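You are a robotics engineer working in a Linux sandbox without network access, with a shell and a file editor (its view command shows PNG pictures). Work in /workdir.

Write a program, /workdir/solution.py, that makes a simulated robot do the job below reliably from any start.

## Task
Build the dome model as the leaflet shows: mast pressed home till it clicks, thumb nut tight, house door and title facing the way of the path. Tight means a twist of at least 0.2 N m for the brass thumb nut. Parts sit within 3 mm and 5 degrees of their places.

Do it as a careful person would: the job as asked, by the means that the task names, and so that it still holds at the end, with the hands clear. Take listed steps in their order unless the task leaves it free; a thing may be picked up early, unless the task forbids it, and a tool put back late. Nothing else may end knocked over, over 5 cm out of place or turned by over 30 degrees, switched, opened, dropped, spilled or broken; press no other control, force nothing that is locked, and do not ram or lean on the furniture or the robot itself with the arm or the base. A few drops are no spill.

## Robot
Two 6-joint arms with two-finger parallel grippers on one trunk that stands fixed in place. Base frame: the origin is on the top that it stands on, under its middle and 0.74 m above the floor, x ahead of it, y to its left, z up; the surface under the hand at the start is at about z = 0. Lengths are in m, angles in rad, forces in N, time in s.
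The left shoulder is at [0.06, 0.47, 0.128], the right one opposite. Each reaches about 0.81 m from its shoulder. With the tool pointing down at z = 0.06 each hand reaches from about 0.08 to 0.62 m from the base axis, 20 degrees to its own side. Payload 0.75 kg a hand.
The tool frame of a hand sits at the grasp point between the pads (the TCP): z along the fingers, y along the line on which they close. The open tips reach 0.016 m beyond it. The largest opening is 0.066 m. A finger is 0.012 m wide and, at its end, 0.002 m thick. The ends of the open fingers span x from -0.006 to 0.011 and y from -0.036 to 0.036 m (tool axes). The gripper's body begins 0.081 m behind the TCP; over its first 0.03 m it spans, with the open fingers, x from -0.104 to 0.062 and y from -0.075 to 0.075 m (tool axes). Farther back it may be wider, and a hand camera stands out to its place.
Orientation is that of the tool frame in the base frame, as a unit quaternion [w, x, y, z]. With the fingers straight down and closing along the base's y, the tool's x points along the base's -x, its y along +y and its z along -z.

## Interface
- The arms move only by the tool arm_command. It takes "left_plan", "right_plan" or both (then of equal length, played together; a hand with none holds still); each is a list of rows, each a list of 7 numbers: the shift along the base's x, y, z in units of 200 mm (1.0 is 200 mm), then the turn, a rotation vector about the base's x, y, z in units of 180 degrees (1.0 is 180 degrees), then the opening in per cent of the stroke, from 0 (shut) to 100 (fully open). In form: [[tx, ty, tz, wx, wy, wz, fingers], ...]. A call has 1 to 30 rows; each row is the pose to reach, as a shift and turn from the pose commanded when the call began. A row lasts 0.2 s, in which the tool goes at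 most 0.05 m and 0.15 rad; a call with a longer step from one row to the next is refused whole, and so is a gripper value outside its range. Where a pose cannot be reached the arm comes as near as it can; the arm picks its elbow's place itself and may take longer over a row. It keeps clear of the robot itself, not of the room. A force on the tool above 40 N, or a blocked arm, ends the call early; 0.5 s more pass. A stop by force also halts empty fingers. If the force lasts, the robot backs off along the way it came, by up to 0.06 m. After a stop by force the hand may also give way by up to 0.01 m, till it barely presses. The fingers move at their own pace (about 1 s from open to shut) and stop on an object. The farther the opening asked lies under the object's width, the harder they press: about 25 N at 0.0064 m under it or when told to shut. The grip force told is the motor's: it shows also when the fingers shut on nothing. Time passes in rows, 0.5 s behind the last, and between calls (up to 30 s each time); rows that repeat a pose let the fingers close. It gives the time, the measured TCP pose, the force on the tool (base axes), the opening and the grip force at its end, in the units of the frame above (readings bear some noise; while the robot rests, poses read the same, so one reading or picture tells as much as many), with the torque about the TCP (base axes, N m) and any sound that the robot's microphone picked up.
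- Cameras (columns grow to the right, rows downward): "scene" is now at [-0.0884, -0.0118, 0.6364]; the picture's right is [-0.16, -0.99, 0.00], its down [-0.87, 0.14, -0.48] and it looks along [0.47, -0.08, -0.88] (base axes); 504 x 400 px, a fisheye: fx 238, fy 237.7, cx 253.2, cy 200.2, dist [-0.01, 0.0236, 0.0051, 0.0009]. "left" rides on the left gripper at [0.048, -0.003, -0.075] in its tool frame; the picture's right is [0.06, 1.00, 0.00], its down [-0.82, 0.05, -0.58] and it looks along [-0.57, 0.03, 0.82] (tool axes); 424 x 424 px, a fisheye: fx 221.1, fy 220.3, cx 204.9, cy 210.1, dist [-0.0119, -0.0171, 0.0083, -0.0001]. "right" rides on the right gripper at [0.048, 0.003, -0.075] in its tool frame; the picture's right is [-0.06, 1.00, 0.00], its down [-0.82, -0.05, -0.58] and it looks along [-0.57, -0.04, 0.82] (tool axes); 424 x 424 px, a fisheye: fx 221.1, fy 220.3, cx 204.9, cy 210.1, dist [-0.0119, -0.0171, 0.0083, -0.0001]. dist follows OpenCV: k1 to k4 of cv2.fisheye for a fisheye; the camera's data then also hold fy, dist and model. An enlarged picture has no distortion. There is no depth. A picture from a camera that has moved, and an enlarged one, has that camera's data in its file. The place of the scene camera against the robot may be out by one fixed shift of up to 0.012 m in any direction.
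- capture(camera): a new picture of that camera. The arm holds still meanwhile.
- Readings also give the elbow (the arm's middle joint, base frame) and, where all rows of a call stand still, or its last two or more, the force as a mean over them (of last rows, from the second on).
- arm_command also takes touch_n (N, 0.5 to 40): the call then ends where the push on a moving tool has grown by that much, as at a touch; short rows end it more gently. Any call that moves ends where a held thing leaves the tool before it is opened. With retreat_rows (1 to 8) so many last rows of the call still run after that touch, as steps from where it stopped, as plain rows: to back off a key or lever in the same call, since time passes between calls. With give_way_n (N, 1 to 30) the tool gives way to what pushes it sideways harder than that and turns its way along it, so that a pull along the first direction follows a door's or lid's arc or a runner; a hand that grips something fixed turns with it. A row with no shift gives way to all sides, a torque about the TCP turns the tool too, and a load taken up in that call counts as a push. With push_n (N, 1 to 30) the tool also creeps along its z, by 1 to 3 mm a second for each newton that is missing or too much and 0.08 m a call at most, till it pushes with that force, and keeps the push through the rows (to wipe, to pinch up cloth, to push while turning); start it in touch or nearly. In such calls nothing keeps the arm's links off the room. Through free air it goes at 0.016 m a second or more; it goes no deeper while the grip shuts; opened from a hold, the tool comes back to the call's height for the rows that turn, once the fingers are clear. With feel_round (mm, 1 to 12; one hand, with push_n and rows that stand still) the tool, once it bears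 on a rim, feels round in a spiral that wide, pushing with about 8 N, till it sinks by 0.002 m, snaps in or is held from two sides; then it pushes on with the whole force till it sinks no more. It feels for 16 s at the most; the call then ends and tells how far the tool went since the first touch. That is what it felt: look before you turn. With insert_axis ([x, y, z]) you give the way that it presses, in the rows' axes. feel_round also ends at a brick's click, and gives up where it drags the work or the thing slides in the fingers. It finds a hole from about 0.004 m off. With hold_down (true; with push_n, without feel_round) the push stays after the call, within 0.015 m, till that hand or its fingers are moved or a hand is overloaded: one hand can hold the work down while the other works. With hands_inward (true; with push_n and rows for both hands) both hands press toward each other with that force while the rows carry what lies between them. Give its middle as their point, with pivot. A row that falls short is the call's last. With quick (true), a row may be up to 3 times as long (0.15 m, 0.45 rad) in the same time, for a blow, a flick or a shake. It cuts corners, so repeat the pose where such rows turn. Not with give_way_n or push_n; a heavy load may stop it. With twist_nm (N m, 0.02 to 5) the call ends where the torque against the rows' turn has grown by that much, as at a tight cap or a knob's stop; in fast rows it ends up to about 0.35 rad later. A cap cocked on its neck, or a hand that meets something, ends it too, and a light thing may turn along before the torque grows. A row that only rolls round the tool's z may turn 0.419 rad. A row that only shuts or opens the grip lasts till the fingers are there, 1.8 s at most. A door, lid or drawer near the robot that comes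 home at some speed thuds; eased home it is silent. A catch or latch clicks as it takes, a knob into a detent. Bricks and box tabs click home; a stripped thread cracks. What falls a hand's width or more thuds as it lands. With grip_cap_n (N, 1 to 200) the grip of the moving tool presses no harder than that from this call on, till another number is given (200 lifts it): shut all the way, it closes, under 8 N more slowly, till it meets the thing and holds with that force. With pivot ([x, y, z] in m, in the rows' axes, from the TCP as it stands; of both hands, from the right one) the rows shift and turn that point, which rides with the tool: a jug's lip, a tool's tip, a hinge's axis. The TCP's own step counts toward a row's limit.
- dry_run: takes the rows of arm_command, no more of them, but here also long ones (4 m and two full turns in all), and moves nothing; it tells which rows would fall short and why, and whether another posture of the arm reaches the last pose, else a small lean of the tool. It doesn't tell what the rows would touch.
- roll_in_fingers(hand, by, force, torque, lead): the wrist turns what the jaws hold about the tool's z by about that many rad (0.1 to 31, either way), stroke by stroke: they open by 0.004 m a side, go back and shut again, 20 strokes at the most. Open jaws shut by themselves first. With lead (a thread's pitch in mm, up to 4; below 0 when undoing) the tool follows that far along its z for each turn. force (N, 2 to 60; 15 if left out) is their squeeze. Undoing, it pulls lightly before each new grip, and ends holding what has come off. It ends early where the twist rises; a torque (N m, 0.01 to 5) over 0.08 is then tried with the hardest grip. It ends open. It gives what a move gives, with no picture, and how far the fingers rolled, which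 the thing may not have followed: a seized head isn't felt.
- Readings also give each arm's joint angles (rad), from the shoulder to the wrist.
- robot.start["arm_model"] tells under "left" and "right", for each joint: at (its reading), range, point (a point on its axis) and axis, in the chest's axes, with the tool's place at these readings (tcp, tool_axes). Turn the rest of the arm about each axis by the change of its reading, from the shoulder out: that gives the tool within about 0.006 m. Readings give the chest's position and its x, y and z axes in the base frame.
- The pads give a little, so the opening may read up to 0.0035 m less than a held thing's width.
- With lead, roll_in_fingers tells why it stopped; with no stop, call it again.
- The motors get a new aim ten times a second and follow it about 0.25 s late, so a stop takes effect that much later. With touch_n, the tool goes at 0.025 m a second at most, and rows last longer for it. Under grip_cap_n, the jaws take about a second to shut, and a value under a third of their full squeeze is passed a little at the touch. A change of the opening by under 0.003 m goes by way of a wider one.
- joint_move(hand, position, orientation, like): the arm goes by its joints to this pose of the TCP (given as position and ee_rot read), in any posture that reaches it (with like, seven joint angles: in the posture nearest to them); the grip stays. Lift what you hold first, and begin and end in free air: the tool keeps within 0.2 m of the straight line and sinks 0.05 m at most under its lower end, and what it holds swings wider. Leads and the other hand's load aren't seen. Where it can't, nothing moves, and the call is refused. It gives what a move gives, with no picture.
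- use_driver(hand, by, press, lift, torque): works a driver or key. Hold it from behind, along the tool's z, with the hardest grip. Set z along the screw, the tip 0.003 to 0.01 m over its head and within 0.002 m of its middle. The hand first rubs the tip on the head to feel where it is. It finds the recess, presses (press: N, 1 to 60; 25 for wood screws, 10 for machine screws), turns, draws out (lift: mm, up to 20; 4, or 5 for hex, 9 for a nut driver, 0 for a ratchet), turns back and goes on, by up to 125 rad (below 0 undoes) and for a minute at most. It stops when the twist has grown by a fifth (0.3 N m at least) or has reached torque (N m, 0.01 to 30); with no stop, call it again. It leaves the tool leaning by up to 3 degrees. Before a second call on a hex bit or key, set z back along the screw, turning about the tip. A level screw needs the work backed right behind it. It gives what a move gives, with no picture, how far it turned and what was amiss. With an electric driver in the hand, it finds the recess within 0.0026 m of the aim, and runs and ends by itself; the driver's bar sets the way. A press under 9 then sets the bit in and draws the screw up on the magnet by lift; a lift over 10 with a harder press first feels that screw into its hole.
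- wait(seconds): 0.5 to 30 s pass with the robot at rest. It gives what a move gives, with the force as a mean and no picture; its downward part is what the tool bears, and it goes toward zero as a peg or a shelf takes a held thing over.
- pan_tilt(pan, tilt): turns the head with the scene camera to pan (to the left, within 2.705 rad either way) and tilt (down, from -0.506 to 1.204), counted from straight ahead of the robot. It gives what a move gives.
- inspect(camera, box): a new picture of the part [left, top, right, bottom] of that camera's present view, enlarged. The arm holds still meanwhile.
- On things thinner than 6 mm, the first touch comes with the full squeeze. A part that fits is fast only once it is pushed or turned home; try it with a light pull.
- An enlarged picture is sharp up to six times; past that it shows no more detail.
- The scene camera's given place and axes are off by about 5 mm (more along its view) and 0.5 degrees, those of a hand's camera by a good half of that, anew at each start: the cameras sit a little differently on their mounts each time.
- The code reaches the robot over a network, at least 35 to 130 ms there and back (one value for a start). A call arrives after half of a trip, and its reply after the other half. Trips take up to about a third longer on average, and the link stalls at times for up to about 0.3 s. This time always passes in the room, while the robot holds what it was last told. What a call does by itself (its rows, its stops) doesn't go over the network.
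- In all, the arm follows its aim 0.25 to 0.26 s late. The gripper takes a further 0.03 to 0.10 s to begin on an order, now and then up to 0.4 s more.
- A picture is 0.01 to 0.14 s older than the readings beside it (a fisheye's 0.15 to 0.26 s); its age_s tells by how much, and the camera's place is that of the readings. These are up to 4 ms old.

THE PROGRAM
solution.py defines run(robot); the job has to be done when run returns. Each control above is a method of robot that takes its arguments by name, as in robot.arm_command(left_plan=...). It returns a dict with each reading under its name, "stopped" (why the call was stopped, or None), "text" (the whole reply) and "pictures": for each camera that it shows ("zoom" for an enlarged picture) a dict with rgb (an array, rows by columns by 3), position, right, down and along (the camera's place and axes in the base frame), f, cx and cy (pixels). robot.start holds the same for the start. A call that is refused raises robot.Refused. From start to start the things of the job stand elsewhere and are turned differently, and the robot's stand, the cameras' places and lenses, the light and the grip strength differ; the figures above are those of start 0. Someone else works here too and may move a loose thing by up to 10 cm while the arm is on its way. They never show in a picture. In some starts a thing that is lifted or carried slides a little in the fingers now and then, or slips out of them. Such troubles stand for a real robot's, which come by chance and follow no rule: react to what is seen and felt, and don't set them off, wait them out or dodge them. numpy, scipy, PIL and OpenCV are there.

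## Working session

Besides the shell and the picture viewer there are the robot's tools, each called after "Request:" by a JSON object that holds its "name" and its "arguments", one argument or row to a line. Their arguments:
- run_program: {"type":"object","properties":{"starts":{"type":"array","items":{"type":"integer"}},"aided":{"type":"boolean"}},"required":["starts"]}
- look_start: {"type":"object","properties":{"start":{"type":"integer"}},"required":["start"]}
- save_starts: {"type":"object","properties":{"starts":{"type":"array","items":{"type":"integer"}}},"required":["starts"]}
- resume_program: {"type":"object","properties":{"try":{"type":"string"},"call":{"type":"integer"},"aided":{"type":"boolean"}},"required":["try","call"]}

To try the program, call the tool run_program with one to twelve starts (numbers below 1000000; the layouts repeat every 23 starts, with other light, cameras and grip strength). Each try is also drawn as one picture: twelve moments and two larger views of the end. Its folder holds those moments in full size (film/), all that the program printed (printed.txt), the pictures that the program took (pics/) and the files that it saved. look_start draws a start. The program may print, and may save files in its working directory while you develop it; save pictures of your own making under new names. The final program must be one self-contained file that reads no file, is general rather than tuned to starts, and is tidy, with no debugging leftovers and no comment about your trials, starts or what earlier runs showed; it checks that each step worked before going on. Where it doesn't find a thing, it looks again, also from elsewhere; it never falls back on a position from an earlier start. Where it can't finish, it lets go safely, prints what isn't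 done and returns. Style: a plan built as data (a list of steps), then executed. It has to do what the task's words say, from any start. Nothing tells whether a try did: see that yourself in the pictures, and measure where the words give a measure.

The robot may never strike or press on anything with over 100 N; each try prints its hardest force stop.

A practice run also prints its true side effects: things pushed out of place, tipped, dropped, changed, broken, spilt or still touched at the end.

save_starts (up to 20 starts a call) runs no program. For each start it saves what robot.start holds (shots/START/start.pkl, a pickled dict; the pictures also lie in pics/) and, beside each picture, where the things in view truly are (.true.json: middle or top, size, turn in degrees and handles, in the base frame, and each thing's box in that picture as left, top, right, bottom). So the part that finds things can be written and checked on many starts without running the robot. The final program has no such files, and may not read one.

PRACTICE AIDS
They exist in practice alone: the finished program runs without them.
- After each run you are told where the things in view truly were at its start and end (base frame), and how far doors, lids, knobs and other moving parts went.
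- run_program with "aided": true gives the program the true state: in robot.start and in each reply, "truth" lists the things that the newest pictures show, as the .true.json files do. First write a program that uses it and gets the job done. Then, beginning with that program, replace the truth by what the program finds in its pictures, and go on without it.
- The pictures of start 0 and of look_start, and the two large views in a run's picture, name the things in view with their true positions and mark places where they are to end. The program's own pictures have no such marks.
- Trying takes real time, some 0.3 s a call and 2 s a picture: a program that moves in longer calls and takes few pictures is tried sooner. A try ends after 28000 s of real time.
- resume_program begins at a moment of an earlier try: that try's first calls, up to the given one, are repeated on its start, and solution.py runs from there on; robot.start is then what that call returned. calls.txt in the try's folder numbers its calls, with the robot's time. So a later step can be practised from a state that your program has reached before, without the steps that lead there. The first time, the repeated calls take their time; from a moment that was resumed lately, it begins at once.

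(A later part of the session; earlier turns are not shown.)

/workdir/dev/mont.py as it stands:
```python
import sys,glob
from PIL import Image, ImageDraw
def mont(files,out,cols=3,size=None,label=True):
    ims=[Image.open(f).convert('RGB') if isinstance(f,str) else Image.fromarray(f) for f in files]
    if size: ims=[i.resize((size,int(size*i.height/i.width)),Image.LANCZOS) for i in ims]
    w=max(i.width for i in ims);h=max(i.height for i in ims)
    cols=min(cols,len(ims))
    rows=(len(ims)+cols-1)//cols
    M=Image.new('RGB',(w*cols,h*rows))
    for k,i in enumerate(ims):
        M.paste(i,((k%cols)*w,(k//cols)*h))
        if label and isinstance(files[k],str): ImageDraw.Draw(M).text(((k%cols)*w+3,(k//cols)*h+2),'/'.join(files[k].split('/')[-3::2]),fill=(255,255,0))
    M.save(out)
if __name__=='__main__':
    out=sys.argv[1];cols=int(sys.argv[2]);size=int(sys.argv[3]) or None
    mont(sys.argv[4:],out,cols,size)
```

```bash
cd /workdir; cat src/25_parts.py src/27_kinds.py; cat dev/debug.py dev/e6.py dev/sh.py
```

```text
RIB_RADIUS, RIB_ANGLES = 105.0, 22.5 + 45.0 * np.arange(8)
HOUSE_AT, TITLE_AT = (0.0, -50.0), (108.0, -120.0)
RED_TREE_AT, GREEN_TREES_AT = (-126.0, -111.0), ((-126.0, 111.0), (126.0, 111.0))
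RACK_ROW, HOLDER_TITLE_AT = 34.0 * (np.arange(8) - 3.5), (0.0, -60.0)


def board_faces():
    """The origin is in the middle of the lawn; the path runs toward -y."""
    faces = slab(300.8, 270.7, -18, 0, 1.5, "pine")
    faces += [(rectangle(293.5, 263.3, 0.02), "lawn"), (circle(91.3, 0.06, 64), "sand")]
    faces += put([(rectangle(17, 51.7, 0.04), "sand")], -8.1, -105.85)
    for angle in RIB_ANGLES:
        faces += put(put(pocket(14.8, 6.8, 3.55, 12, 1.2, 3, "orange"), RIB_RADIUS), yaw=angle)
    faces += pocket(14.6, 14.6, 4.05, 16, 1.3, 3, "orange")
    faces += put(pocket(45, 37, 3.2, 6, 1.1, 2.5, "grey"), *HOUSE_AT)
    faces += put(pocket(61.2, 5, 3.05, 7.5, 1.0, 2.5, "grey"), *TITLE_AT)
    for place in (RED_TREE_AT, *GREEN_TREES_AT):
        faces += put(tube(10, 4.1, 0, 13, "grey", 24, "dark"), *place)
    return faces


def rack_faces():
    """The origin is in the middle of the row of pockets for the ribs' feet; their heads lie toward -x."""
    faces = put(slab(112.6, 273.5, -8, 0, 1, "pine"), -39) + put(slab(10, 272, 108.5, 118, 0.8, "pine"), -83.3)
    for y in (-130.3, 130.3):
        faces += put(block(10, 10, 0, 108.5, "pine"), -83.3, y)
    for y in RACK_ROW:
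        faces += put(pocket(14.9, 6.6, 3.25, 10, 1.2, 3, "grey"), 0, y)
        for side in (-5.7, 5.7):
            faces += put(block(9.9, 4.1, 118, 123.75, "grey"), -83.3, y + side)
    return faces


def holder_faces():
    """The origin is under the mast."""
    faces = put(slab(72, 280, -8, 0, 1, "pine"), 0, 60) + pocket(14.8, 14.8, 3.27, 15, 1.2, 3, "grey")
    faces += put(pocket(61.3, 5.2, 3.2, 9, 1, 2.5, "grey"), *HOLDER_TITLE_AT)
    for y in (60, 120, 180):
        faces += put(tube(9.85, 4.3, 0, 12, "grey", 24, "dark"), 0, y)
    return faces


def house_faces():
    """The door is in the wall toward -y."""
    gables = [np.array([(x, -18, 32), (x, 18, 32), (x, 0, 46)]) for x in (-22, 22)]
    faces = block(44, 36, 0, 32, "yellow") + loft(gables, "roof")
    return faces + put(block(9, 1, 7.1, 24.2, "dark"), -9, -18) + put(block(11, 1, 15.1, 24.2, "dark"), 9, -18)


def mast_faces():
    stud = loft([circle(3, 128, 16), circle(3, 150, 16), circle(2, 151, 16)], "steel")
    return block(14, 14, 0, 112.8, "walnut") + block(9, 9, 112.8, 128, "walnut")[1:] + stud


def hub_faces():
    def tooth(slot, z):
        sin, cos = np.sin(22.5 * DEG), np.cos(22.5 * DEG)
        (x0, y0), (x1, y1) = ((r * cos + slot * sin, r * sin - slot * cos) for r in (12.45, 27.6))
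        return np.array([(x0, y0, z), (x1, y1, z), (28, 0, z), (x1, -y1, z), (x0, -y0, z)])

    faces = loft([circle(28, 0), circle(28, 5)], "orange") + pocket(10, 10, 5, 18.5, 0.01, 1, "orange")
    for k in range(8):
        faces += put(loft([tooth(3.4, 5), tooth(3.4, 14.8), tooth(4.6, 18.5)], "orange")[1:], yaw=45 * k)
    return faces


def rib_faces():
    """The origin is under the foot; x points out of the dome."""
    outer = [(7, 0), (7, 22), (5, 41), (1, 56), (-4.45, 69), (-13.4, 84.8), (-26.7, 100.4), (-41, 112.4), (-56, 121),
             (-72, 127.3), (-90, 131.1)]
    inner = [(-7, 0), (-7.3, 22), (-8.8, 38), (-12.5, 52), (-17.1, 63), (-23.9, 75), (-37, 91), (-49, 100.7),
             (-62, 108.4), (-74.5, 113.5), (-74.5, 118)]
    ledge, chin = (-13.4, 100.4), (-90, 118)
    pieces = [[inner[i], outer[i], outer[i + 1], inner[i + 1]] for i in range(10)]
    pieces += [[outer[5], ledge, outer[6]], [inner[10], outer[10], chin]]
    rim = outer[:6] + [ledge] + outer[6:] + [chin] + inner[::-1]
    faces = [([(x, y, z) for x, z in piece], "ply") for piece in pieces for y in (-3, 3)]
    return faces + loft([[(x, y, z) for x, z in rim] for y in (-3, 3)], "burnt", capped=False)


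def nut_faces():
    """A knurled head on a narrow boss."""
    profile = ((3.1, 0), (7, 0), (7, 5), (14, 5), (14, 15), (3.1, 15), (3.1, 0))
    return loft([circle(r, z, 24) for r, z in profile], ["brass", "knurl", "brass", "knurl", "brass", "dark"], capped=False)


def title_faces():
    """The print is on the face toward -y."""
    sheet = [(x, -2.03, z) for x, z in ((-28, 11), (28, 11), (28, 33), (-28, 33))]
    return block(60, 4, 0, 34, "white") + [(sheet, "navy")]


def tree_faces(paint):
    trunk = loft([circle(3, 0, 16), circle(3.8, 1, 16), circle(3.8, 33, 16)], "burnt")
    crown = ((7, 33), (16, 38), (18, 44.3), (18, 58.3), (14, 69), (5, 76))
    return trunk + loft([circle(r, z, 9) for r, z in crown], paint)


# Cuts through a finger, in the tool's axes: z, least x, greatest x, inner y, outer y (y from the pad outward).
FINGER_CUTS = np.array([(-80, -20.5, 23.5, 7, 24), (-62, -23.8, 29.7, 7, 22), (-54, -25.7, 31.9, 6.6, 21.5),
                        (-47, -23.5, 25.9, 5.9, 22), (-43, -22.2, 21.8, 5.5, 23.1), (-33, -18.8, 18.1, 4.8, 23),
                        (16, -2, 8, 0.3, 1.7)])


def finger_faces(side):
    return loft([[(x0, side * y0, z), (x1, side * y0, z), (x1, side * y1, z), (x0, side * y1, z)]
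                 for z, x0, x1, y0, y1 in FINGER_CUTS], "black")


def palm_faces():
    """The rail of the fingers, the two cameras and the wrist, in the tool's axes."""
    boxes = ((-36, 26, 152, -108, -80), (26, 62, 24, -100, -70), (-113, -30, 44, -145, -90), (-35, 35, 64, -235, -108))
    return [face for x0, x1, depth, low, high in boxes for face in put(block(x1 - x0, depth, low, high, "black"), (x0 + x1) / 2)]


def stand_faces(shoulders):
    """The robot's post and the feet of its arms."""
    faces = loft([circle(r, z, 12) for r, z in ((52, 0), (52, 20), (24, 25), (24, 560))], "black")
    for x, y, _ in shoulders:
        faces += put(loft([circle(r, z, 12) for r, z in ((90, 0), (90, 75), (65, 80), (65, 160))], "black"), x / MM, y / MM)
    return faces


class Kind:
    """What is known of one kind of thing, in its own axes and in mm.

    keys: the paints to search for. ups: the directions that may point up when it lies at rest, the steadiest
    first; leans: others in which it may be found. turns: how often it looks the same in one turn about z; flips: whether it does so
    upside down. pinches: the ways to hold it, best first, each a point, the closing direction and the width.
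    marks: the points that must meet their places as it goes in, to within play; entry: how far above its seat that
    begins; drive: how much of that is left to be pressed or screwed. stand_off: from how far the fingers come to it.
    """

    def __init__(self, faces, keys, ups=(UP,), leans=(), turns=1, flips=False, pinches=(), marks=((0, 0, 0),), play=0.7,
                 entry=0, drive=0, stand_off=60):
        self.shape, self.keys, self.turns = Shape(faces), keys, turns
        points = self.shape.points
        low, high = points.min(0), points.max(0)
        self.middle = (low + high) / 2
        self.radius = np.linalg.norm(points - self.middle, axis=1).max()
        self.rests = [self._resting(up) for up in ups]
        self.lies = self.rests + [self._resting(up) for up in leans]
        self.height = max(apply(rest, points)[:, 2].max() for rest in self.rests)
        sides = [np.eye(4)] + [shift(z=high[2]) @ turn_x(np.pi)] * flips
        self.likes = [turn_z(2 * np.pi * k / turns) @ side for k in range(turns) for side in sides]
        self.pinches = [(np.array(point) * MM, unit(axis), width * MM) for point, axis, width in pinches]
        self.marks, self.play, self.entry, self.drive = np.array(marks) * MM, play * MM, entry * MM, drive * MM
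        self.stand_off = stand_off * MM

    def _resting(self, up):
        """The pose in which it lies on the level z = 0 with its middle over the origin."""
        T = turn_x(np.pi) if up[2] == -1 else pose(swing(up, UP))
        return shift(*-apply(T, self.middle)[:2], -apply(T, self.shape.points)[:, 2].min()) @ T

    def yaws(self, rest, step):
        """Turns about the upright, that many degrees apart, in which it looks different as it lies thus."""
        if self is LEAFLET:
            return np.arange(-24, 25, 4) * DEG
        return np.arange(0, 360 / (self.turns if abs(rest[2, 2]) > 0.99 else 1) - 1, step) * DEG

    def misfit(self, T):
        """The shift of its middle and the turn, likenesses apart, that it shows at this pose against the origin."""
        tilts = [angle_between((T @ like)[:3, 2], UP) for like in self.likes]
        turns = [norm(rotvec(T @ like)) for like in self.likes]
        return apply(T, self.middle) - self.middle, min(tilts if self.turns > 8 else turns)


def leaflet_faces():
    return loft([apply(turn_y(32 * DEG), rectangle(1, 426, z)) for z in np.linspace(0, 302, 11)], "white")


BOARD = Kind(board_faces(), ["lawn", "sand"],
             pinches=[((*at, 9), axis, 20) for at in (RED_TREE_AT, *GREEN_TREES_AT) for axis in (X + Y, X - Y)]
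             + [(R @ (RIB_RADIUS + 2, 0, 8), R @ Y, 14) for R in (rot(angle * DEG * UP) for angle in RIB_ANGLES)])
RACK = Kind(rack_faces(), ["pine", "burnt"])
HOLDER = Kind(holder_faces(), ["pine", "walnut"], pinches=[((0, y, 8.5), axis, 20.5) for y in (0, 60, 120) for axis in (X, Y)])
LEAFLET = Kind(leaflet_faces(), ["white"])
HOUSE = Kind(house_faces(), ["roof", "yellow"], (UP, X, -X, Y, -Y),
             pinches=[((0, 0, 21), X, 44), ((0, 0, 21), Y, 36)], marks=rectangle(44, 36, 0), entry=6)
MAST = Kind(mast_faces(), ["walnut"], (X, UP), turns=4, pinches=[((0, 0, z), X, 14) for z in (95, 65, 35)], entry=16, drive=3.5)
HUB = Kind(hub_faces(), ["orange"], (UP, -UP), turns=4, pinches=[((0, 0, 10), X, 56), ((0, 0, 10), X + Y, 56)], entry=38)
RIB = Kind(rib_faces(), ["ply"], (Y, -Y),
           pinches=[((x, 0, z), Y, 6) for x, z in ((-21, 90), (-41, 104), (-8, 60), (-62, 116), (0, 35))]
           + [((-2, 0, 39), (1, 0, 0.16), 14), ((-46, 0, 106.5), (0.63, 0, 0.78), 14)],
           marks=[(0, 0, 0), (-82, 0, 118)], entry=13.5)
DISC = Kind(tube(26, 3.45, 0, 8, "white", bore="dark"), ["white"], turns=12, flips=True,
            pinches=[((0, 0, 4), X, 52)], entry=19.5)
NUT = Kind(nut_faces(), ["brass"], (UP, -UP, X), turns=12, pinches=[((0, 0, 9.5), X, 28)], entry=13, drive=6.5, stand_off=40)
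RING = Kind(tube(90, 80, 0, 10, "teal", 64), ["teal"], turns=16, flips=True,
            pinches=[((85, 0, 5), X, 10)], marks=circle(85, 0, 4), play=1.5, entry=10)
TITLE = Kind(title_faces(), ["white", "navy"], (UP, Y, -Y),
             pinches=[*(((x, 0, 24), Y, 4) for x in (0, 17, -17)), ((0, 0, 20), X, 60)],
             marks=[(-30, 0, 0), (30, 0, 0)], entry=8)
RED_TREE, GREEN_TREE = (Kind(tree_faces(paint), [paint], (X, UP, -UP), [X - 0.8 * UP], turns=9,
                             pinches=[((0, 0, 51), Y, 35)], entry=13, drive=5)
                        for paint in ("red", "green"))

# Turns after which a thing looks nearly the same but does not fit.
TWINS = {HUB: turn_z(45 * DEG), TITLE: shift(z=34 * MM) @ turn_y(np.pi)}


def patch(xs, y, zs):
    return np.array([(x, y, z) for x in xs for z in zs]) * MM


def door_shows(door, wall):
    """1 for a yellow wall with dark openings, -1 for a plain yellow wall, 0 for anything else."""
    door, wall = np.median(door[:, 2]), np.median(wall[:, 2])
    return int(wall > 0.6) * (int(door < 0.45 * wall) - int(door > 0.8 * wall))


def print_shows(ground, letters):
    """1 for bright letters on a blue ground, else 0."""
    return int(np.median(ground[:, 2]) < -0.15 and np.percentile(letters[:, 0], 90) > np.median(ground[:, 0]) + 0.5)


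FRONTS = {HOUSE: (patch((-11, -9, -7, 6, 9, 12), -18.6, (17, 19.5, 22)), patch((-18, -1, 18), -18.6, range(12, 29, 4)), door_shows),
          TITLE: (patch(range(-24, 25, 6), -2.1, (14, 20, 31)), patch(range(-20, 21), -2.1, (24, 26)), print_shows)}


import pickle, time, traceback
U=np.array([MM]*3+[DEG]*3); np.set_printoptions(precision=1,suppress=True,linewidth=200,sign=' ')
class Tap:
    """logs calls; keeps last reading"""
    me=None
    def __init__(s,robot): s._r=robot; s.start=robot.start; s.Refused=robot.Refused; s.n=0; s.log=[]; s.last=robot.start; s.fits=[]; Tap.me=s; s.t0=time.time(); s.out=open('trace.txt','w')
    def __getattr__(s,name):
        def f(**k):
            r=getattr(s._r,name)(**k); s.n+=1
            if 'left_position' in r: s.last=r
            for p in (r.get('pictures') or {}).values(): p['rgb']=np.ascontiguousarray(p['rgb']); PICN[p['rgb'].ctypes.data]=s.n
            odd=[l for l in r['text'].split('\n') if not l.startswith(('left_','right_','time:','chest','head pan','left joints','right joints'))] if 'left_position' in r else []
            if odd: trace('   >>',name,' | '.join(odd)[:400])
            s.log.append((s.n,name,k,{a:b for a,b in r.items() if a!='pictures'}))
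            return r
        return f
    def save(s,x=None): pickle.dump((s.log,s.fits,x),open('log.pkl','wb')); pickle.dump(s.start,open('start.pkl','wb'))
PICN={}
def trace(*a):
    t=Tap.me
    print(f'[{t.n} {t.last["time"]:.0f}s]' if t else '',*a,file=t.out if t else None,flush=True)
def trace_fit(rig,fit,views,before,missed):
    ns=[PICN.get(v.rgb.ctypes.data,0) for v in views]
    trace('  fit',ns,'MISSED' if missed else '',' '.join(f'{b.name}:{fit.support(b):.2f}' for b in fit.wanted),'|',' '.join(f'{b.name}{np.round(six_of(inv(T)@b.T)/U,1)}'.replace('  ',' ') for T,b in zip(before,fit.free) if (getattr(b,"kind",None) not in (RACK,HOLDER))))
    if Tap.me: Tap.me.fits.append(dict(ns=ns,eyes=[v.eye.world for v in views],wanted=[b.name for b in fit.wanted],poses={b.name:b.world for b in rig.known()},parents={b.name:(b.parent and b.parent.name,b.fast) for b in rig.things},scene_eye=rig.camera.eye.T,covs=[a.cov.copy() for a in rig.arms],grasps=[a.grasp and tuple(a.grasp) for a in rig.arms],hands=[(a.hand.T,a.gap,a.errors.copy(),a.q) for a in rig.arms],free={b.name:T for b,T in zip(fit.free,before)}))
def guarded(robot,f):
    t=Tap(robot); b=Builder(t)
    try: f(b)
    except Exception: traceback.print_exc(file=t.out); print(traceback.format_exc().strip().split('\n')[-1])
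    trace('real',round(time.time()-t.t0),'cpu',round(time.process_time())); t.save({n:(x.world,x.known) for n,x in b.things.items()})
DBG={}
def trace_dbg(*a): DBG['last']=a

def run(robot):
    guarded(robot,main)
"""sh.py RUN[:START] SIZE n n fN ...   n: picture of call n; fN: all views of the fit logged at call N with overlay"""
from kit import *
def rundir(a):
    r,_,s=a.partition(':'); return glob.glob(f'/workdir/runs/{int(r):03d}_start{s or "*"}')[0]
@functools.cache
def logof(d): return pickle.load(open(d+'/log.pkl','rb'))
@functools.cache
def picfiles(d):
    fs=sorted((f for f in glob.glob(d+'/pics/*.png') if int(os.path.basename(f).split('_')[0])),key=lambda f:int(os.path.basename(f).split('_')[0]))
    ns=[x[0] for x in logof(d)[0] if x[1] in('capture','inspect')]; return dict(zip(ns[::-1],fs[::-1]))
def pic(d,n):
    f=picfiles(d)[n]; p=json.load(open(f[:-4]+'.json')); p['rgb']=np.array(Image.open(f).convert('RGB')); return {k:np.array(v) if isinstance(v,list) else v for k,v in p.items()}
class Fake:
    def __init__(s,st): s.start=st
def restore(d,f):
    b=Builder(Fake(pickle.load(open(d+'/start.pkl','rb'))))
    for n,T in f['poses'].items(): b.things[n].parent=None; b.things[n].T=T; b.things[n].known=True
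    for a,(T,gap,err,q) in zip(b.rig.arms,f['hands']):
        a.hand.T=T; a.gap=gap; a.errors=err; a.q=q
        for s,x in a.fingers.items(): x.T=shift(0,s*gap/2)
    return b,[View(pic(d,n),Body('e',None,E)) for n,E in zip(f['ns'],f['eyes'])]
if __name__=='__main__':
    d=rundir(sys.argv[1]); size=int(sys.argv[2]); ims=[]
    for a in sys.argv[3:]:
        if a[0]=='f':
            n,_,k=a[1:].partition('.'); f=[f for f in logof(d)[1] if int(n) in f['ns']][-1]; b,vs=restore(d,f)
            for i,v in enumerate(vs):
                if not k or str(i) in k: ims.append(overlay(v,[b.things[w] for w in f['wanted']],[x for x in b.rig.scene() if not(x.shape is PALM and norm(x.at-v.eye.at)<.1)]))
        else: ims.append(pic(d,int(a))['rgb'])
    mont(ims,'/workdir/v/a.png',max(1,min(1800//size,4)),size)
```

```bash
cd /workdir; cat src/30_fit.py; head -40 runs/031_start56/trace.txt | cut -c1-220; cat dev/kit.py
```

```text
# ---------------------------------------------------------------- fitting shapes to pictures

class Body:
    """A rigid thing with a pose in the frame of its parent (none: the world, whose z = 0 is the table)."""

    def __init__(self, name, shape=None, T=None, parent=None):
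        self.name, self.shape, self.parent = name, shape, parent
        self.T = np.eye(4) if T is None else T

    @property
    def world(self):
        return self.T if self.parent is None else self.parent.world @ self.T

    @property
    def at(self):
        return self.world[:3, 3]

    def chain(self):
        return [self] + (self.parent.chain() if self.parent else [])

    def attach(self, parent, world=None):
        world = self.world if world is None else world
        self.parent, self.T = parent, inv(parent.world) @ world if parent else world


class View:
    """A picture with its lens; eye is the body that stands for the camera."""

    def __init__(self, picture, eye):
        self.rgb, self.eye = np.ascontiguousarray(picture["rgb"]), eye
        self.focal = np.array([picture["f"], picture.get("fy", picture["f"])], float)
        self.centre = np.array([picture["cx"], picture["cy"]], float)
        self.dist = picture.get("dist")
        self.size = np.array(self.rgb.shape[1::-1])
        self.smooth = cv2.GaussianBlur(self.rgb.astype(np.float32), (0, 0), 0.7)

    def _bend(self, angle):
        return 1 + sum(k * angle ** (2 * i + 2) for i, k in enumerate(self.dist))

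    def project(self, points):
        """Pixels of points that are given in the camera's axes."""
        if self.dist is None:
            return points[..., :2] / np.maximum(points[..., 2:], 1e-4) * self.focal + self.centre
        off = np.maximum(np.linalg.norm(points[..., :2], axis=-1, keepdims=True), 1e-9)
        angle = np.minimum(np.arctan2(off, points[..., 2:]), 1.4)
        return points[..., :2] / off * angle * self._bend(angle) * self.focal + self.centre

    def rays(self, pixels):
        flat = (np.asarray(pixels, float) - self.centre) / self.focal
        if self.dist is None:
            return unit(np.concatenate([flat, np.ones_like(flat[..., :1])], -1))
        angle = off = np.linalg.norm(flat, axis=-1, keepdims=True)
        for _ in range(6):
            angle = off / self._bend(np.minimum(angle, 1.4))
        return np.concatenate([unit(flat) * np.sin(angle), np.cos(angle)], -1)

    def pixels(self, points):
        return self.project(apply(inv(self.eye.world), points))

    def on_level(self, pixels, z):
        """Where the rays of these pixels meet the level z of the world."""
        T = self.eye.world
        rays = self.rays(pixels) @ T[:3, :3].T
        return T[:3, 3] + rays * (z - T[2, 3]) / np.minimum(rays[..., 2:], -1e-3)

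    def inside(self, pixels, margin=3):
        ok = ((pixels > margin) & (pixels < self.size - 1 - margin)).all(-1)
        return ok & (np.linalg.norm((pixels - self.centre) / self.focal, axis=-1) < (1.0 if self.dist is not None else 1.7))

    def colours(self, pixels):
        grid = np.asarray(pixels, np.float32).reshape(len(pixels), -1, 2)
        taken = cv2.remap(self.smooth, grid, None, cv2.INTER_LINEAR, borderMode=cv2.BORDER_REPLICATE)
        return taken.reshape(*np.shape(pixels)[:-1], 3)


def first_hits(tris, rays):
    """For each ray from the origin, the distance to the nearest triangle and its index (-1: none)."""
    sides = np.cross(np.roll(tris, -1, 1), np.roll(tris, -2, 1))
    volume = (tris[:, 0] * sides[:, 0]).sum(1)
    usable = (np.abs(volume) > 1e-16) & (tris[..., 2] > 0).any(1)
    sides /= np.where(usable, volume, 1)[:, None, None]
    flat = tris[..., :2] / np.maximum(tris[..., 2:], 1e-6)
    low, high = flat.min(1), flat.max(1)
    spots = rays[:, :2] / np.maximum(rays[:, 2:], 1e-6)
    nearness, index = np.zeros(len(rays)), np.full(len(rays), -1)
    splits = max(1, int(np.sqrt(len(rays) / 120)))
    for strip in np.array_split(np.argsort(spots[:, 0]), splits):
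        for tile in np.array_split(strip[np.argsort(spots[strip, 1])], splits):
            near = np.flatnonzero(usable & (high >= spots[tile].min(0)).all(1) & (low <= spots[tile].max(0)).all(1))
            if len(near):
                a, b, c = (sides[near, i] @ rays[tile].T for i in range(3))
                hit = (a + b + c) * ((a >= 0) & (b >= 0) & (c >= 0))
                nearness[tile] = hit.max(0)
                index[tile] = np.where(nearness[tile] > 0, near[hit.argmax(0)], -1)
    return 1 / np.maximum(nearness, 1e-3), index


def tone(rgb):
    """Log brightness and two log colour ratios: steps in these do not depend on exposure or colour cast."""
    r, g, b = np.moveaxis(np.log(np.maximum(rgb, 0) + 10.0), -1, 0)
    return np.stack([(r + g + b) / 3, r - g, (r + g) / 2 - b], -1)


class Outline:
    """Points on the edges of some bodies that a view should show, with the steps in tone that each may have."""

    def __init__(self, view, bodies, scene, most=450):
        self.view, self.bodies = view, bodies
        to_eye = inv(view.eye.world)
        found = [self._candidates(body, to_eye @ body.world, most) for body in bodies]
        self.owner = np.concatenate([np.full(len(f[0]), i) for i, f in enumerate(found)])
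        self.local, self.along, self.edge = (np.concatenate(x) for x in zip(*found))
        if not len(self.owner):
            return
        scene = [body for body in dict.fromkeys([*bodies, *scene]) if body is not view.eye.parent]
        tris = np.concatenate([apply(to_eye @ body.world, body.shape.tris) for body in scene])
        paints = np.concatenate([body.shape.paints for body in scene])
        normals = unit(np.cross(tris[:, 1] - tris[:, 0], tris[:, 2] - tris[:, 0]))
        normals *= -np.sign((normals * tris[:, 0]).sum(1, keepdims=True))
        lit = paints * (0.48 + 0.52 * np.clip(normals @ to_eye[:3, 2], -0.3, 1))[:, None]
        metal = (paints[:, None] == METALS).all(2).any(1, keepdims=True)
        glints = GLINTS * any(tuple(body.shape.paints[0]) in METALS for body in bodies)
        tones = np.stack([tone(np.vstack([np.where(metal, shine, lit), PAINT["table"]])) for shine in (lit, *glints)], 1)
        points, pixels, across = self.place()
        rays = np.concatenate([unit(points), view.rays(pixels - 1.5 * across), view.rays(pixels + 1.5 * across)])
        depth, index = (x.reshape(3, -1) for x in first_hits(tris, rays))
        self.step = tones[index[2]] - tones[index[1]]
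        same = (np.abs(self.step[:, 0]).sum(1) < 0.01) & (np.abs((normals[index[1]] * normals[index[2]]).sum(1)) > 0.9)
        finger = (paints[index[1:]] == PAINT["black"]).all(-1) & (index[1:] >= 0)
        own = np.array([(body.shape.paints[0] == PAINT["black"]).all() for body in bodies])[self.owner]
        keep = (depth[0] > np.linalg.norm(points, axis=1) - 0.6 * MM) & ~same & (own | ~finger.any(0))
        for name in ("owner", "local", "along", "edge", "step"):
            setattr(self, name, getattr(self, name)[keep])

    def _candidates(self, body, T, most):
        shape, view = body.shape, self.view
        ends, wings = apply(T, shape.ends), apply(T, shape.wings)
        side = np.einsum("ej,ewj->ew", np.cross(ends[:, 0], ends[:, 1]), wings)
        drawn = np.flatnonzero((shape.sharp | (side[:, 0] * side[:, 1] > 0)) & (ends[..., 2] > 0.01).any(1))
        lengths = np.arccos(np.clip((unit(ends[drawn, 0]) * unit(ends[drawn, 1])).sum(1), -1, 1)) * view.focal[0]
        marks = np.cumsum(lengths)
        spots = np.arange(1.5, marks[-1] if len(marks) else 0, 3.0)
        which = np.searchsorted(marks, spots)
        part, edge = 1 - (marks[which] - spots) / lengths[which], drawn[which]
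        along = shape.ends[edge, 1] - shape.ends[edge, 0]
        local = shape.ends[edge, 0] + part[:, None] * along
        points = apply(T, local)
        seen = np.flatnonzero(view.inside(view.project(points)) & (points[:, 2] > 0.02))
        seen = seen[::len(seen) // (2 * most) + 1]
        return local[seen], unit(along[seen]), np.c_[edge, part][seen]

    def place(self):
        """The points in the camera's axes, their pixels, and the picture's direction across each edge."""
        to_eye = inv(self.view.eye.world)
        T = np.array([to_eye @ body.world for body in self.bodies])[self.owner]
        points = np.einsum("nij,nj->ni", T[:, :3, :3], self.local) + T[:, :3, 3]
        pixels = self.view.project(points)
        along = unit(self.view.project(points + 1e-5 * np.einsum("nij,nj->ni", T[:, :3, :3], self.along)) - pixels)
        return points, pixels, along[:, ::-1] * (-1, 1)

    def search(self, pixels, across, reach, choices=4):
        """The likeliest edges in the picture across each point: their offsets in pixels and their merits."""
        steps = np.arange(-reach - 3, reach + 4)
        lines = pixels[:, None] + steps[:, None] * across[:, None]
        beside = across[:, None, ::-1] * (1, -1)
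        colours = sum(self.view.colours(lines + k * beside) for k in (-1.2, 0, 1.2)) / 3
        slope = np.linalg.norm(colours[:, 3:-1] - colours[:, 1:-3], axis=2)
        before, here, after = slope[:, :-2], slope[:, 1:-1], slope[:, 2:]
        tones = tone(colours)
        seen, merit = (tones[:, 5:-1] + tones[:, 6:] - tones[:, 1:-5] - tones[:, :-6]) / 2, 0
        for step in self.step.swapaxes(0, 1)[:, :, None]:
            loose = 0.3 * np.linalg.norm(step[..., 1:], axis=2, keepdims=True) + 0.2 * np.abs(seen[..., :1])
            slack = np.concatenate([0.35 + 0.4 * np.abs(step[..., :1]) + 0 * loose, 0.12 + loose, 0.15 + loose], 2)
            merit = np.maximum(merit, np.exp(-0.5 * (((seen - 0.9 * step) / slack) ** 2).sum(2)))
        merit *= np.clip((np.linalg.norm(seen, axis=2) - 0.06) / 0.15, 0, 1) * np.clip((here - 3) / 8, 0, 1)
        merit *= (here >= before) & (here > after) & self.view.inside(lines[:, 3:-3], 1)
        offsets = steps[3:-3] + np.clip(0.5 * (before - after) / np.minimum(before - 2 * here + after, -1e-6), -0.5, 0.5)
        best = np.argsort(-merit, axis=1)[:, :choices]
        return np.take_along_axis(offsets, best, 1), np.take_along_axis(merit, best, 1)

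    def slopes(self, points, pixels, across, free):
        """How far each point moves across its edge, in pixels, for small moves of the free bodies."""
        eye = self.view.eye.world
        push = np.stack([((self.view.project(points + 1e-6 * e) - pixels) * across).sum(1) for e in np.eye(3)], 1)
        push, places = push @ eye[:3, :3].T / 1e-6, apply(eye, points)
        columns = []
        for body in free:
            sign = np.array([body in b.chain() for b in self.bodies], float)[self.owner] - (body in self.view.eye.chain())
            T = body.world
            columns.append(sign[:, None] * np.c_[push @ T[:3, :3], np.cross(places - T[:3, 3], push) @ T[:3, :3]])
        return np.concatenate(columns, 1)


class Fit:
    """Moves the free bodies until the edges of the wanted ones lie on those in the pictures.

    free gives the covariance of each body's present pose, in its own axes; scene lists what else may hide an edge.
    """

    def __init__(self, views, wanted, free, scene=(), reaches=(24, 8, 4), tries=6):
        self.free, self.rng = list(free), np.random.default_rng(0)
        self.scale = block_diag(*(np.linalg.cholesky(free[body]) for body in self.free))
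        first = [body.T.copy() for body in self.free]
        for stage, reach in enumerate(reaches):
            if stage < 2:
                self.outlines = [o for o in (Outline(v, wanted, scene) for v in views) if len(o.owner)]
            if not self.outlines:
                self.hit, self.owner, self.cov, self.score = np.zeros(0), np.zeros(0), self.scale @ self.scale.T, 0.0
                break
            moved = np.concatenate([six_of(inv(T) @ body.T) for T, body in zip(first, self.free)])
            change = self.scale @ self._solve(reach, np.linalg.solve(self.scale, moved), tries if stage == 0 else 1)
            for body, six in zip(self.free, change.reshape(-1, 6)):
                body.T = body.T @ nudge(six)
        self.wanted = list(wanted)

    def _solve(self, reach, moved, tries):
        rows = []
        for outline in self.outlines:
            points, pixels, across = outline.place()
            rows.append((outline.slopes(points, pixels, across, self.free) @ self.scale,
                         *outline.search(pixels, across, reach), outline.owner))
        J, offsets, merits, self.owner = (np.concatenate(x) for x in zip(*rows))
        best = None
        for attempt in range(tries):
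            x = np.zeros(len(moved))
            widths = np.geomspace(max(reach * 0.5, 1.0), 0.7, 9 if reach > 5 else 4)
            if attempt:
                x = self.rng.normal(size=len(x))
                x *= min(1.0, 0.45 * reach / max(np.sqrt(np.mean((J @ x) ** 2)), 1e-9))
                widths = np.geomspace(max(reach * 0.25, 1.0), 0.7, 9)
            for width in widths:
                weights = merits * np.exp(-0.5 * ((offsets - (J @ x)[:, None]) / width) ** 2)
                weights /= weights.sum(1, keepdims=True) + 0.06
                trust = 0.15 / (width ** 2 + 0.5)
                info = trust * (J.T * weights.sum(1)) @ J + np.eye(len(x))
                x = np.linalg.solve(info, trust * J.T @ (weights * offsets).sum(1) - moved)
            near = (merits * np.exp(-0.5 * ((offsets - (J @ x)[:, None]) / 1.2) ** 2)).max(1)
            score = np.log1p(near / 0.1).sum() - 2 * ((x + moved) ** 2).sum()
            if best is None or score > best[0]:
                best = score, x, info, near
        self.score, x, info, near = best
        self.hit = near > 0.06
        self.cov = self.scale @ np.linalg.solve(info, self.scale.T)
        return x

    def support(self, body):
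        """The share of the body's visible edges that the pictures bear out."""
        hits = self.hit[self.owner == self.wanted.index(body)]
        return float(hits.sum() / (len(hits) + 8))

    def doubt(self, body):
        """The covariance that is left of a free body's pose."""
        i = 6 * self.free.index(body)
        return self.cov[i:i + 6, i:i + 6]
[1 2s]    leg [-2.9  1.8  0.8  0.2 -0.3 -0.6]
[2 5s]    leg [ 0.4 -1.7 -1.4  0.6 -1.   0.4]
[3 6s]    leg [ 0.4  0.1 -0.3  0.4 -0.2 -0.1]
[5 9s]    leg [-3.4 -0.9  2.9  0.1 -0.9  0.9]
[6 12s]    leg [ 0.2  2.2 -7.7 -1.  -1.6 -0.8]
[7 13s]    leg [ 2.3  1.5 -2.1 -0.4  0.1  0.1]
[10 14s] find board [ 251.2   31.2   26.7] 170 [ 0. -0.  1.] 0.89/0.64
[14 14s]   fit [11, 12, 13, 14]  board:0.90 | board[-0.2 0.2 -0.4 -0.1 -0.1 0. ]
[15 14s] find leaflet [641.3  -4.5 130.9] 1 [ 0. -0.  1.] 0.92/0.83
[16 14s] find rack [ 417.2  265.5   65.4] -91 [ 0.  0.  1.] 0.79/0.49
[17 14s] find holder [ 406.4  381.3   11.4] -86 [ 0. -0.  1.] 0.86/0.56
[18 14s] find ring [ 442.5 -249.     5.2] 0 [ 0. -0.  1.] 0.95/0.86
[19 14s] find house [  81.9 -241.    18.4] -19 [ 0. -0.  1.] 0.96/0.76
[20 14s] find hub [ 231.5 -189.5   10.2] 51 [ 0. -0.  1.] 0.75/0.68
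[21 14s] find disc [ 183.1   46.8   23.9] 12 [ 0. -0.  1.] 0.13/0.14
[22 14s] find disc [ 202.6   78.6   24.1] 25 [ 0. -0.  1.] 0.20/0.18
[23 14s] find disc [189.7  -1.8  24. ] 24 [-0. -0.  1.] 0.15/0.14
[24 14s] find disc [236.9 -33.1  24. ] 0 [ 0.  0.  1.] 0.12/0.13
[25 14s] find nut [ 348.5 -488.7   14. ] 12 [-0.  0.  1.] 0.83/0.63
[26 14s] find red tree [ 568.9  412.8   17.3] 59 [ 1. -0.  0.] 0.47/0.61
[27 14s] find red tree [ 562.8  406.    30.2] 8 [ 0.  0.  1.] 0.74/0.45
[28 14s] find red tree [ 504.7  374.5   46.9] 8 [-0. -0.  1.] 0.74/0.51
[29 14s] find red tree [ 421.1  599.5   30.1] 34 [-0. -0. -1.] 0.36/0.12
[30 14s] find green tree 1 [ 196.7  418.3   30.2] 2 [-0.  0.  1.] 0.84/0.81
[31 14s] find green tree 2 [ 449.9  505.7   30.1] 23 [ 0.  0.  1.] 0.69/0.49
[32 14s] find green tree 2 [ 410.1  474.4   37.8] 41 [ 0.  0.  1.] 0.74/0.67
[33 14s]   fit [33]  board:0.90 rack:0.74 holder:0.91 | left hand[ 8.2 -0.2 -1.1 -0.1 -0.7 1.3]
[34 14s]   fit [34]  board:0.90 rack:0.76 holder:0.88 | right hand[-3.6 -1.3 1.4 -1.1 -1.1 -2.6]
[36 14s] plan house 1.7 [(0, 'r', 89, 30), (1, 'r', 89, 30)]
[37 97s]    leg [ 0.2  0.5 -0.8 -0.3 -0.2 -0.4]
[38 98s]    leg [-0.3 -0.7  0.5  0.4  0.3  0.1]
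[41 98s]   fit [39, 40, 41]  house:0.97 board:0.82 | left hand[-0.6 -0.4 -0.4 -0.  0.3 0.1] right hand[-5.8 -2.6 -4.5 -0.1 0.1 -0. ] house[-0.  0.  0.5 -0.2 -0.4 -0.1] board[ 0.7 -1.1 -0.  0. -0.  0.2]
[42 101s]    leg [-0.8  1.7  3.8  0.8 -0.1  0.2]
[45 101s]   fit [43, 44, 45]  house:0.89 board:0.74 | left hand[-0.3 -0.1 -0.1 -0.  0.  0. ] right hand[ 0.4 -0.1 0.4 -0.1 -0. -0.1] house[-0.1 -0.2 -0.1 -0. -0.  0.2] board[ 0.1 -0.2 0.  0. -0.  0.1]
[45 101s]    line 10.0 [-1.6  0.2  0.2] [ 0.7 -0.2  0.4] 
[46 104s]    line 5.2 [-0.2 -0.3  0.2] [ 0.2 -0.2  0.2] 
[47 104s]    creep 22.0 [-0.1  0.2 -0.1] 0.0 [1.3, 2.3, 1.1]
[48 105s]    creep 20.0 [ 0.3  0.5 -0.3] 0.9 [1.4, 2.0, 0.8]
[49 106s]    creep 17.7 [ 0.3  0.3 -0.2] 1.5 [0.4, 1.7, 0.9]
[50 107s]    creep 14.5 [ 0.1  0.4 -0.3] 1.0 [0.6, 1.3, 1.4]
import sys,json,glob,pickle,time,os
sys.path.insert(0,'/workdir/dev')
for _f in sorted(glob.glob('/workdir/src/[0-9]*.py')): exec(compile(open(_f).read(),_f,'exec'))
exec(open('/workdir/dev/debug.py').read())
STEPS=sum(PLAN,[])
from PIL import Image
from mont import mont
np.set_printoptions(precision=2,suppress=True,linewidth=160)
def camT(p):
    R=np.array([p['right'],p['down'],p['along']],float).T; u,_,v=np.linalg.svd(R); return pose(u@v,p['position'])
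def loadp(run,n,cam=None):
    f=glob.glob(f'/workdir/runs/{run:03d}_*/pics/{n:03d}_{cam or "*"}.png')[0]
    p=json.load(open(f[:-4]+'.json')); p['rgb']=np.array(Image.open(f).convert('RGB')); return p
def load(run,n,cam=None,eye=None):
    p=loadp(run,n,cam); return View(p,eye or Body('eye',None,camT(p)))
def overlay(v,bodies,scene=(),k=2,crop=None):
    im=cv2.resize(v.rgb,None,fx=k,fy=k,interpolation=cv2.INTER_CUBIC)
    o=Outline(v,bodies,scene,most=3000)
    if len(o.owner):
        P,px,ac=o.place(); off,mer=o.search(px,ac,4)
        good=(mer*np.exp(-0.5*(off/1.2)**2)).max(1)>0.06
        for p,gd in zip(px,good):
            q=((p+0.5)*k-0.5); cv2.circle(im,(int(round(q[0]*8)),int(round(q[1]*8))),6,(0,255,255) if gd else (255,0,255),-1,cv2.LINE_AA,3)
    if crop: im=im[crop[1]*k:crop[3]*k,crop[0]*k:crop[2]*k]
    return im
def ortho(v,F,xr,yr,res,grid=10):
    xs=np.arange(xr[0],xr[1],res); ys=np.arange(yr[1],yr[0],-res)
    X,Y=np.meshgrid(xs,ys); uv=v.pixels(apply(F,np.c_[X.ravel(),Y.ravel(),np.zeros(X.size)]*MM)).astype(np.float32).reshape(*X.shape,2)
    im=cv2.remap(v.rgb,uv[...,0],uv[...,1],cv2.INTER_CUBIC); o=im.copy()
    gx=np.arange(np.ceil(xr[0]/grid),xr[1]/grid)*grid; gy=np.arange(np.ceil(yr[0]/grid),yr[1]/grid)*grid
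    for x in gx: c=int(round((x-xr[0])/res)); cv2.line(o,(c,0),(c,len(ys)),(255,255,255),1)
    for y in gy: c=int(round((yr[1]-y)/res)); cv2.line(o,(0,c),(len(xs),c),(255,255,255),1)
    im=cv2.addWeighted(im,0.8,o,0.2,0)
    for x in gx: cv2.putText(im,f'{x:.0f}',(int(round((x-xr[0])/res))-8,10),0,0.35,(255,255,0))
    for y in gy: cv2.putText(im,f'{y:.0f}',(0,int(round((yr[1]-y)/res))+3),0,0.35,(255,255,0))
    return im
def calibrate(views,builders,p,names,free,scene=(),rounds=((10,3),(6,1.5),(4,1),(3,0.7)),fixed=(),psig=3.0):
    """builders: {body: f(p)->faces}; refines p[names] and the free poses"""
    bodies=list(builders)+list(fixed); fr=list(free); first=[b.T.copy() for b in fr]; sig=np.concatenate([np.sqrt(np.diag(free[b])) for b in fr]); p0=dict(p)
    def mk(q):
        cache={}
        for b,f in builders.items():
            if f not in cache: cache[f]=Shape(f(q))
        return {b:cache[f] for b,f in builders.items()}
    for reach,width in rounds:
        S=mk(p)
        for b in builders: b.shape=S[b]
        dS=[]
        for n in names:
            q=dict(p); q[n]+=0.01; S2=mk(q)
            dS.append([(S2[b].ends-b.shape.ends)/0.01 if b in builders and S2[b].ends.shape==b.shape.ends.shape else np.zeros_like(b.shape.ends) for b in bodies])
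        rows=[]
        for v in views:
            sub=getattr(v,'only',bodies); o=Outline(v,sub,scene,most=1200)
            if not len(o.owner): continue
            o.owner=np.array([bodies.index(b) for b in sub])[o.owner]; o.bodies=bodies
            P,px,ac=o.place(); off,mer=o.search(px,ac,reach); J=o.slopes(P,px,ac,fr)*sig
            R=np.array([(inv(v.eye.world)@b.world)[:3,:3] for b in bodies])[o.owner]
            Jp=np.zeros((len(P),len(names)))
            for k in range(len(names)):
                d=np.zeros((len(P),3))
                for i in range(len(bodies)):
                    m=o.owner==i; e=o.edge[m,0].astype(int); t=o.edge[m,1:]; d[m]=dS[k][i][e,0]*(1-t)+dS[k][i][e,1]*t
                Jp[:,k]=((v.project(P+0.001*np.einsum('nij,nj->ni',R,d))-px)*ac).sum(1)/0.001*psig
            rows.append((np.c_[J,Jp],off,mer))
        J,off,mer=(np.concatenate(x) for x in zip(*rows))
        moved=np.r_[np.concatenate([six_of(inv(T)@b.T) for T,b in zip(first,fr)])/sig,[(p[n]-p0[n])/psig for n in names]]
        x=np.zeros(J.shape[1])
        for w in np.geomspace(width,max(0.6,width/2),6):
            W=mer*np.exp(-0.5*((off-(J@x)[:,None])/w)**2); W/=W.sum(1,keepdims=True)+0.06; tr=0.3/(w*w+0.3)
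            H=tr*(J.T*W.sum(1))@J+np.eye(len(x)); x=np.linalg.solve(H,tr*J.T@(W*off).sum(1)-moved)
        for b,s in zip(fr,(x[:len(sig)]*sig).reshape(-1,6)): b.T=b.T@nudge(s)
        for n,d in zip(names,x[len(sig):]*psig): p[n]+=d
    sd=np.sqrt(np.diag(np.linalg.inv(H)))[len(sig):]*psig
    print('rms',np.sqrt((W*(off-(J@x)[:,None])**2).sum()/W.sum()).round(2),'inl',W.sum(1).mean().round(2),' '.join(f'{n}={p[n]:.2f}({s:.2f})' for n,s in zip(names,sd)))
    S=mk(p)
    for b in builders: b.shape=S[b]
    return p
def loadlog(run,start='*'):
    return pickle.load(open(glob.glob(f'/workdir/runs/{run:03d}_start{start}/log.pkl')[0],'rb'))
def pics_of(L): return {n:(list(r['pictures'].values())[0],last,k) for n,name,k,r,last in L if r.get('pictures')}
U=np.array([MM]*3+[DEG]*3)
def sd(C): return np.sqrt(np.diag(C))/U
def plot(series,size=(800,260),title=''):
    im=np.full((size[1],size[0],3),255,np.uint8); A=np.concatenate([np.asarray(s,float) for s in series]); lo,hi=A.min(),A.max()+1e-9
    cols=[(200,0,0),(0,0,220),(0,150,0),(200,120,0),(150,0,150),(0,150,150),(90,90,90)]; st=10**np.floor(np.log10((hi-lo)/2)); st*=2 if (hi-lo)/st>12 else 1
    Y=lambda y:size[1]-8-(y-lo)/(hi-lo)*(size[1]-24)
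    for y in np.arange(np.ceil(lo/st),hi/st)*st: cv2.line(im,(30,int(Y(y))),(size[0],int(Y(y))),(225,225,225)); cv2.putText(im,f'{y:g}',(0,int(Y(y))+3),0,0.35,(0,0,0))
    for s,c in zip(series,cols):
        p=np.c_[30+np.arange(len(s))*(size[0]-35)/max(len(s)-1,1),Y(np.asarray(s,float))].astype(np.int32); cv2.polylines(im,[p],False,c,1,cv2.LINE_AA)
        for x in p: cv2.circle(im,tuple(map(int,x)),1,c,-1)
    cv2.putText(im,title,(34,11),0,0.45,(0,0,0)); return im
def truth(s):
    seen={}
    for f in glob.glob(f'/workdir/shots/{s}/pics/*.true.json'):
        d=json.load(open(f))
        for t in (d if isinstance(d,list) else d.get('things',d)): seen[(t['name'],tuple(t['centre']))]=t
    return list(seen.values())
def shot(s): return pickle.load(open(f'/workdir/shots/{s}/start.pkl','rb'))
```

```bash
cd /workdir; cd dev; python sh.py 31:56 800 8 16 2>&1 | tail -3; cd ..; ls runs/031_start56 | head -20; grep -n "find rack" runs/0[23]*_start*/trace.txt | grep -v "^runs/02[0-6]" | awk '{print $1,$(NF)}' | head -80 | tr '\n' ' '
```

```text
    f=picfiles(d)[n]; p=json.load(open(f[:-4]+'.json')); p['rgb']=np.array(Image.open(f).convert('RGB')); return {k:np.array(v) if isinstance(v,list) else v for k,v in p.items()}
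      ~~~~~~~~~~~^^^
KeyError: 8
calls.txt
film
film.png
log.pkl
pics
printed.txt
solution.py
start.pkl
trace.txt
runs/027_start26/trace.txt:9:[15 0.94/0.60 runs/027_start27/trace.txt:8:[14 0.97/0.56 runs/027_start28/trace.txt:10:[16 0.94/0.58 runs/027_start29/trace.txt:8:[14 0.97/0.52 runs/027_start30/trace.txt:9:[15 0.95/0.53 runs/027_start31/trace.txt:8:[14 0.94/0.55 runs/027_start33/trace.txt:9:[15 0.92/0.54 runs/027_start37/trace.txt:10:[16 0.92/0.59 runs/027_start39/trace.txt:8:[14 0.96/0.49 runs/027_start40/trace.txt:9:[15 0.97/0.67 runs/027_start43/trace.txt:10:[16 0.95/0.53 runs/027_start45/trace.txt:10:[16 0.97/0.65 runs/028_start0/trace.txt:10:[16 0.97/0.52 runs/028_start11/trace.txt:10:[16 0.92/0.58 runs/028_start13/trace.txt:9:[15 0.96/0.54 runs/028_start15/trace.txt:9:[15 0.97/0.64 runs/028_start18/trace.txt:9:[15 0.97/0.67 runs/028_start19/trace.txt:9:[15 0.95/0.57 runs/028_start21/trace.txt:10:[16 0.96/0.61 runs/028_start6/trace.txt:8:[14 0.96/0.53 runs/029_start0/trace.txt:10:[16 0.97/0.52 runs/029_start11/trace.txt:10:[16 0.94/0.54 runs/029_start13/trace.txt:9:[15 0.96/0.54 runs/029_start15/trace.txt:9:[15 0.97/0.64 runs/029_start18/trace.txt:9:[15 0.97/0.67 runs/029_start19/trace.txt:9:[15 0.95/0.57 runs/029_start21/trace.txt:10:[16 0.96/0.61 runs/030_start27/trace.txt:8:[14 0.97/0.56 runs/030_start28/trace.txt:10:[16 0.94/0.55 runs/030_start29/trace.txt:8:[14 0.97/0.52 runs/030_start30/trace.txt:9:[15 0.96/0.64 runs/030_start31/trace.txt:8:[14 0.93/0.55 runs/030_start40/trace.txt:9:[15 0.97/0.68 runs/030_start43/trace.txt:10:[16 0.95/0.53 runs/030_start46/trace.txt:9:[15 0.96/0.55 runs/030_start57/trace.txt:10:[16 0.95/0.50 runs/030_start59/trace.txt:9:[15 0.95/0.69 runs/030_start61/trace.txt:10:[16 0.97/0.62 runs/030_start64/trace.txt:9:[15 0.95/0.59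 runs/031_start24/trace.txt:10:[16 0.95/0.56 runs/031_start25/trace.txt:10:[16 0.94/0.72 runs/031_start27/trace.txt:8:[14 0.97/0.56 runs/031_start28/trace.txt:10:[16 0.94/0.55 runs/031_start32/trace.txt:9:[15 0.95/0.63 runs/031_start35/trace.txt:9:[15 0.96/0.64 runs/031_start42/trace.txt:9:[15 0.95/0.59 runs/031_start44/trace.txt:10:[16 0.95/0.67 runs/031_start49/trace.txt:9:[15 0.95/0.62 runs/031_start56/trace.txt:10:[16 0.79/0.49 runs/031_start57/trace.txt:10:[16 0.94/0.50 runs/031_start64/trace.txt:9:[15 0.95/0.59 
```

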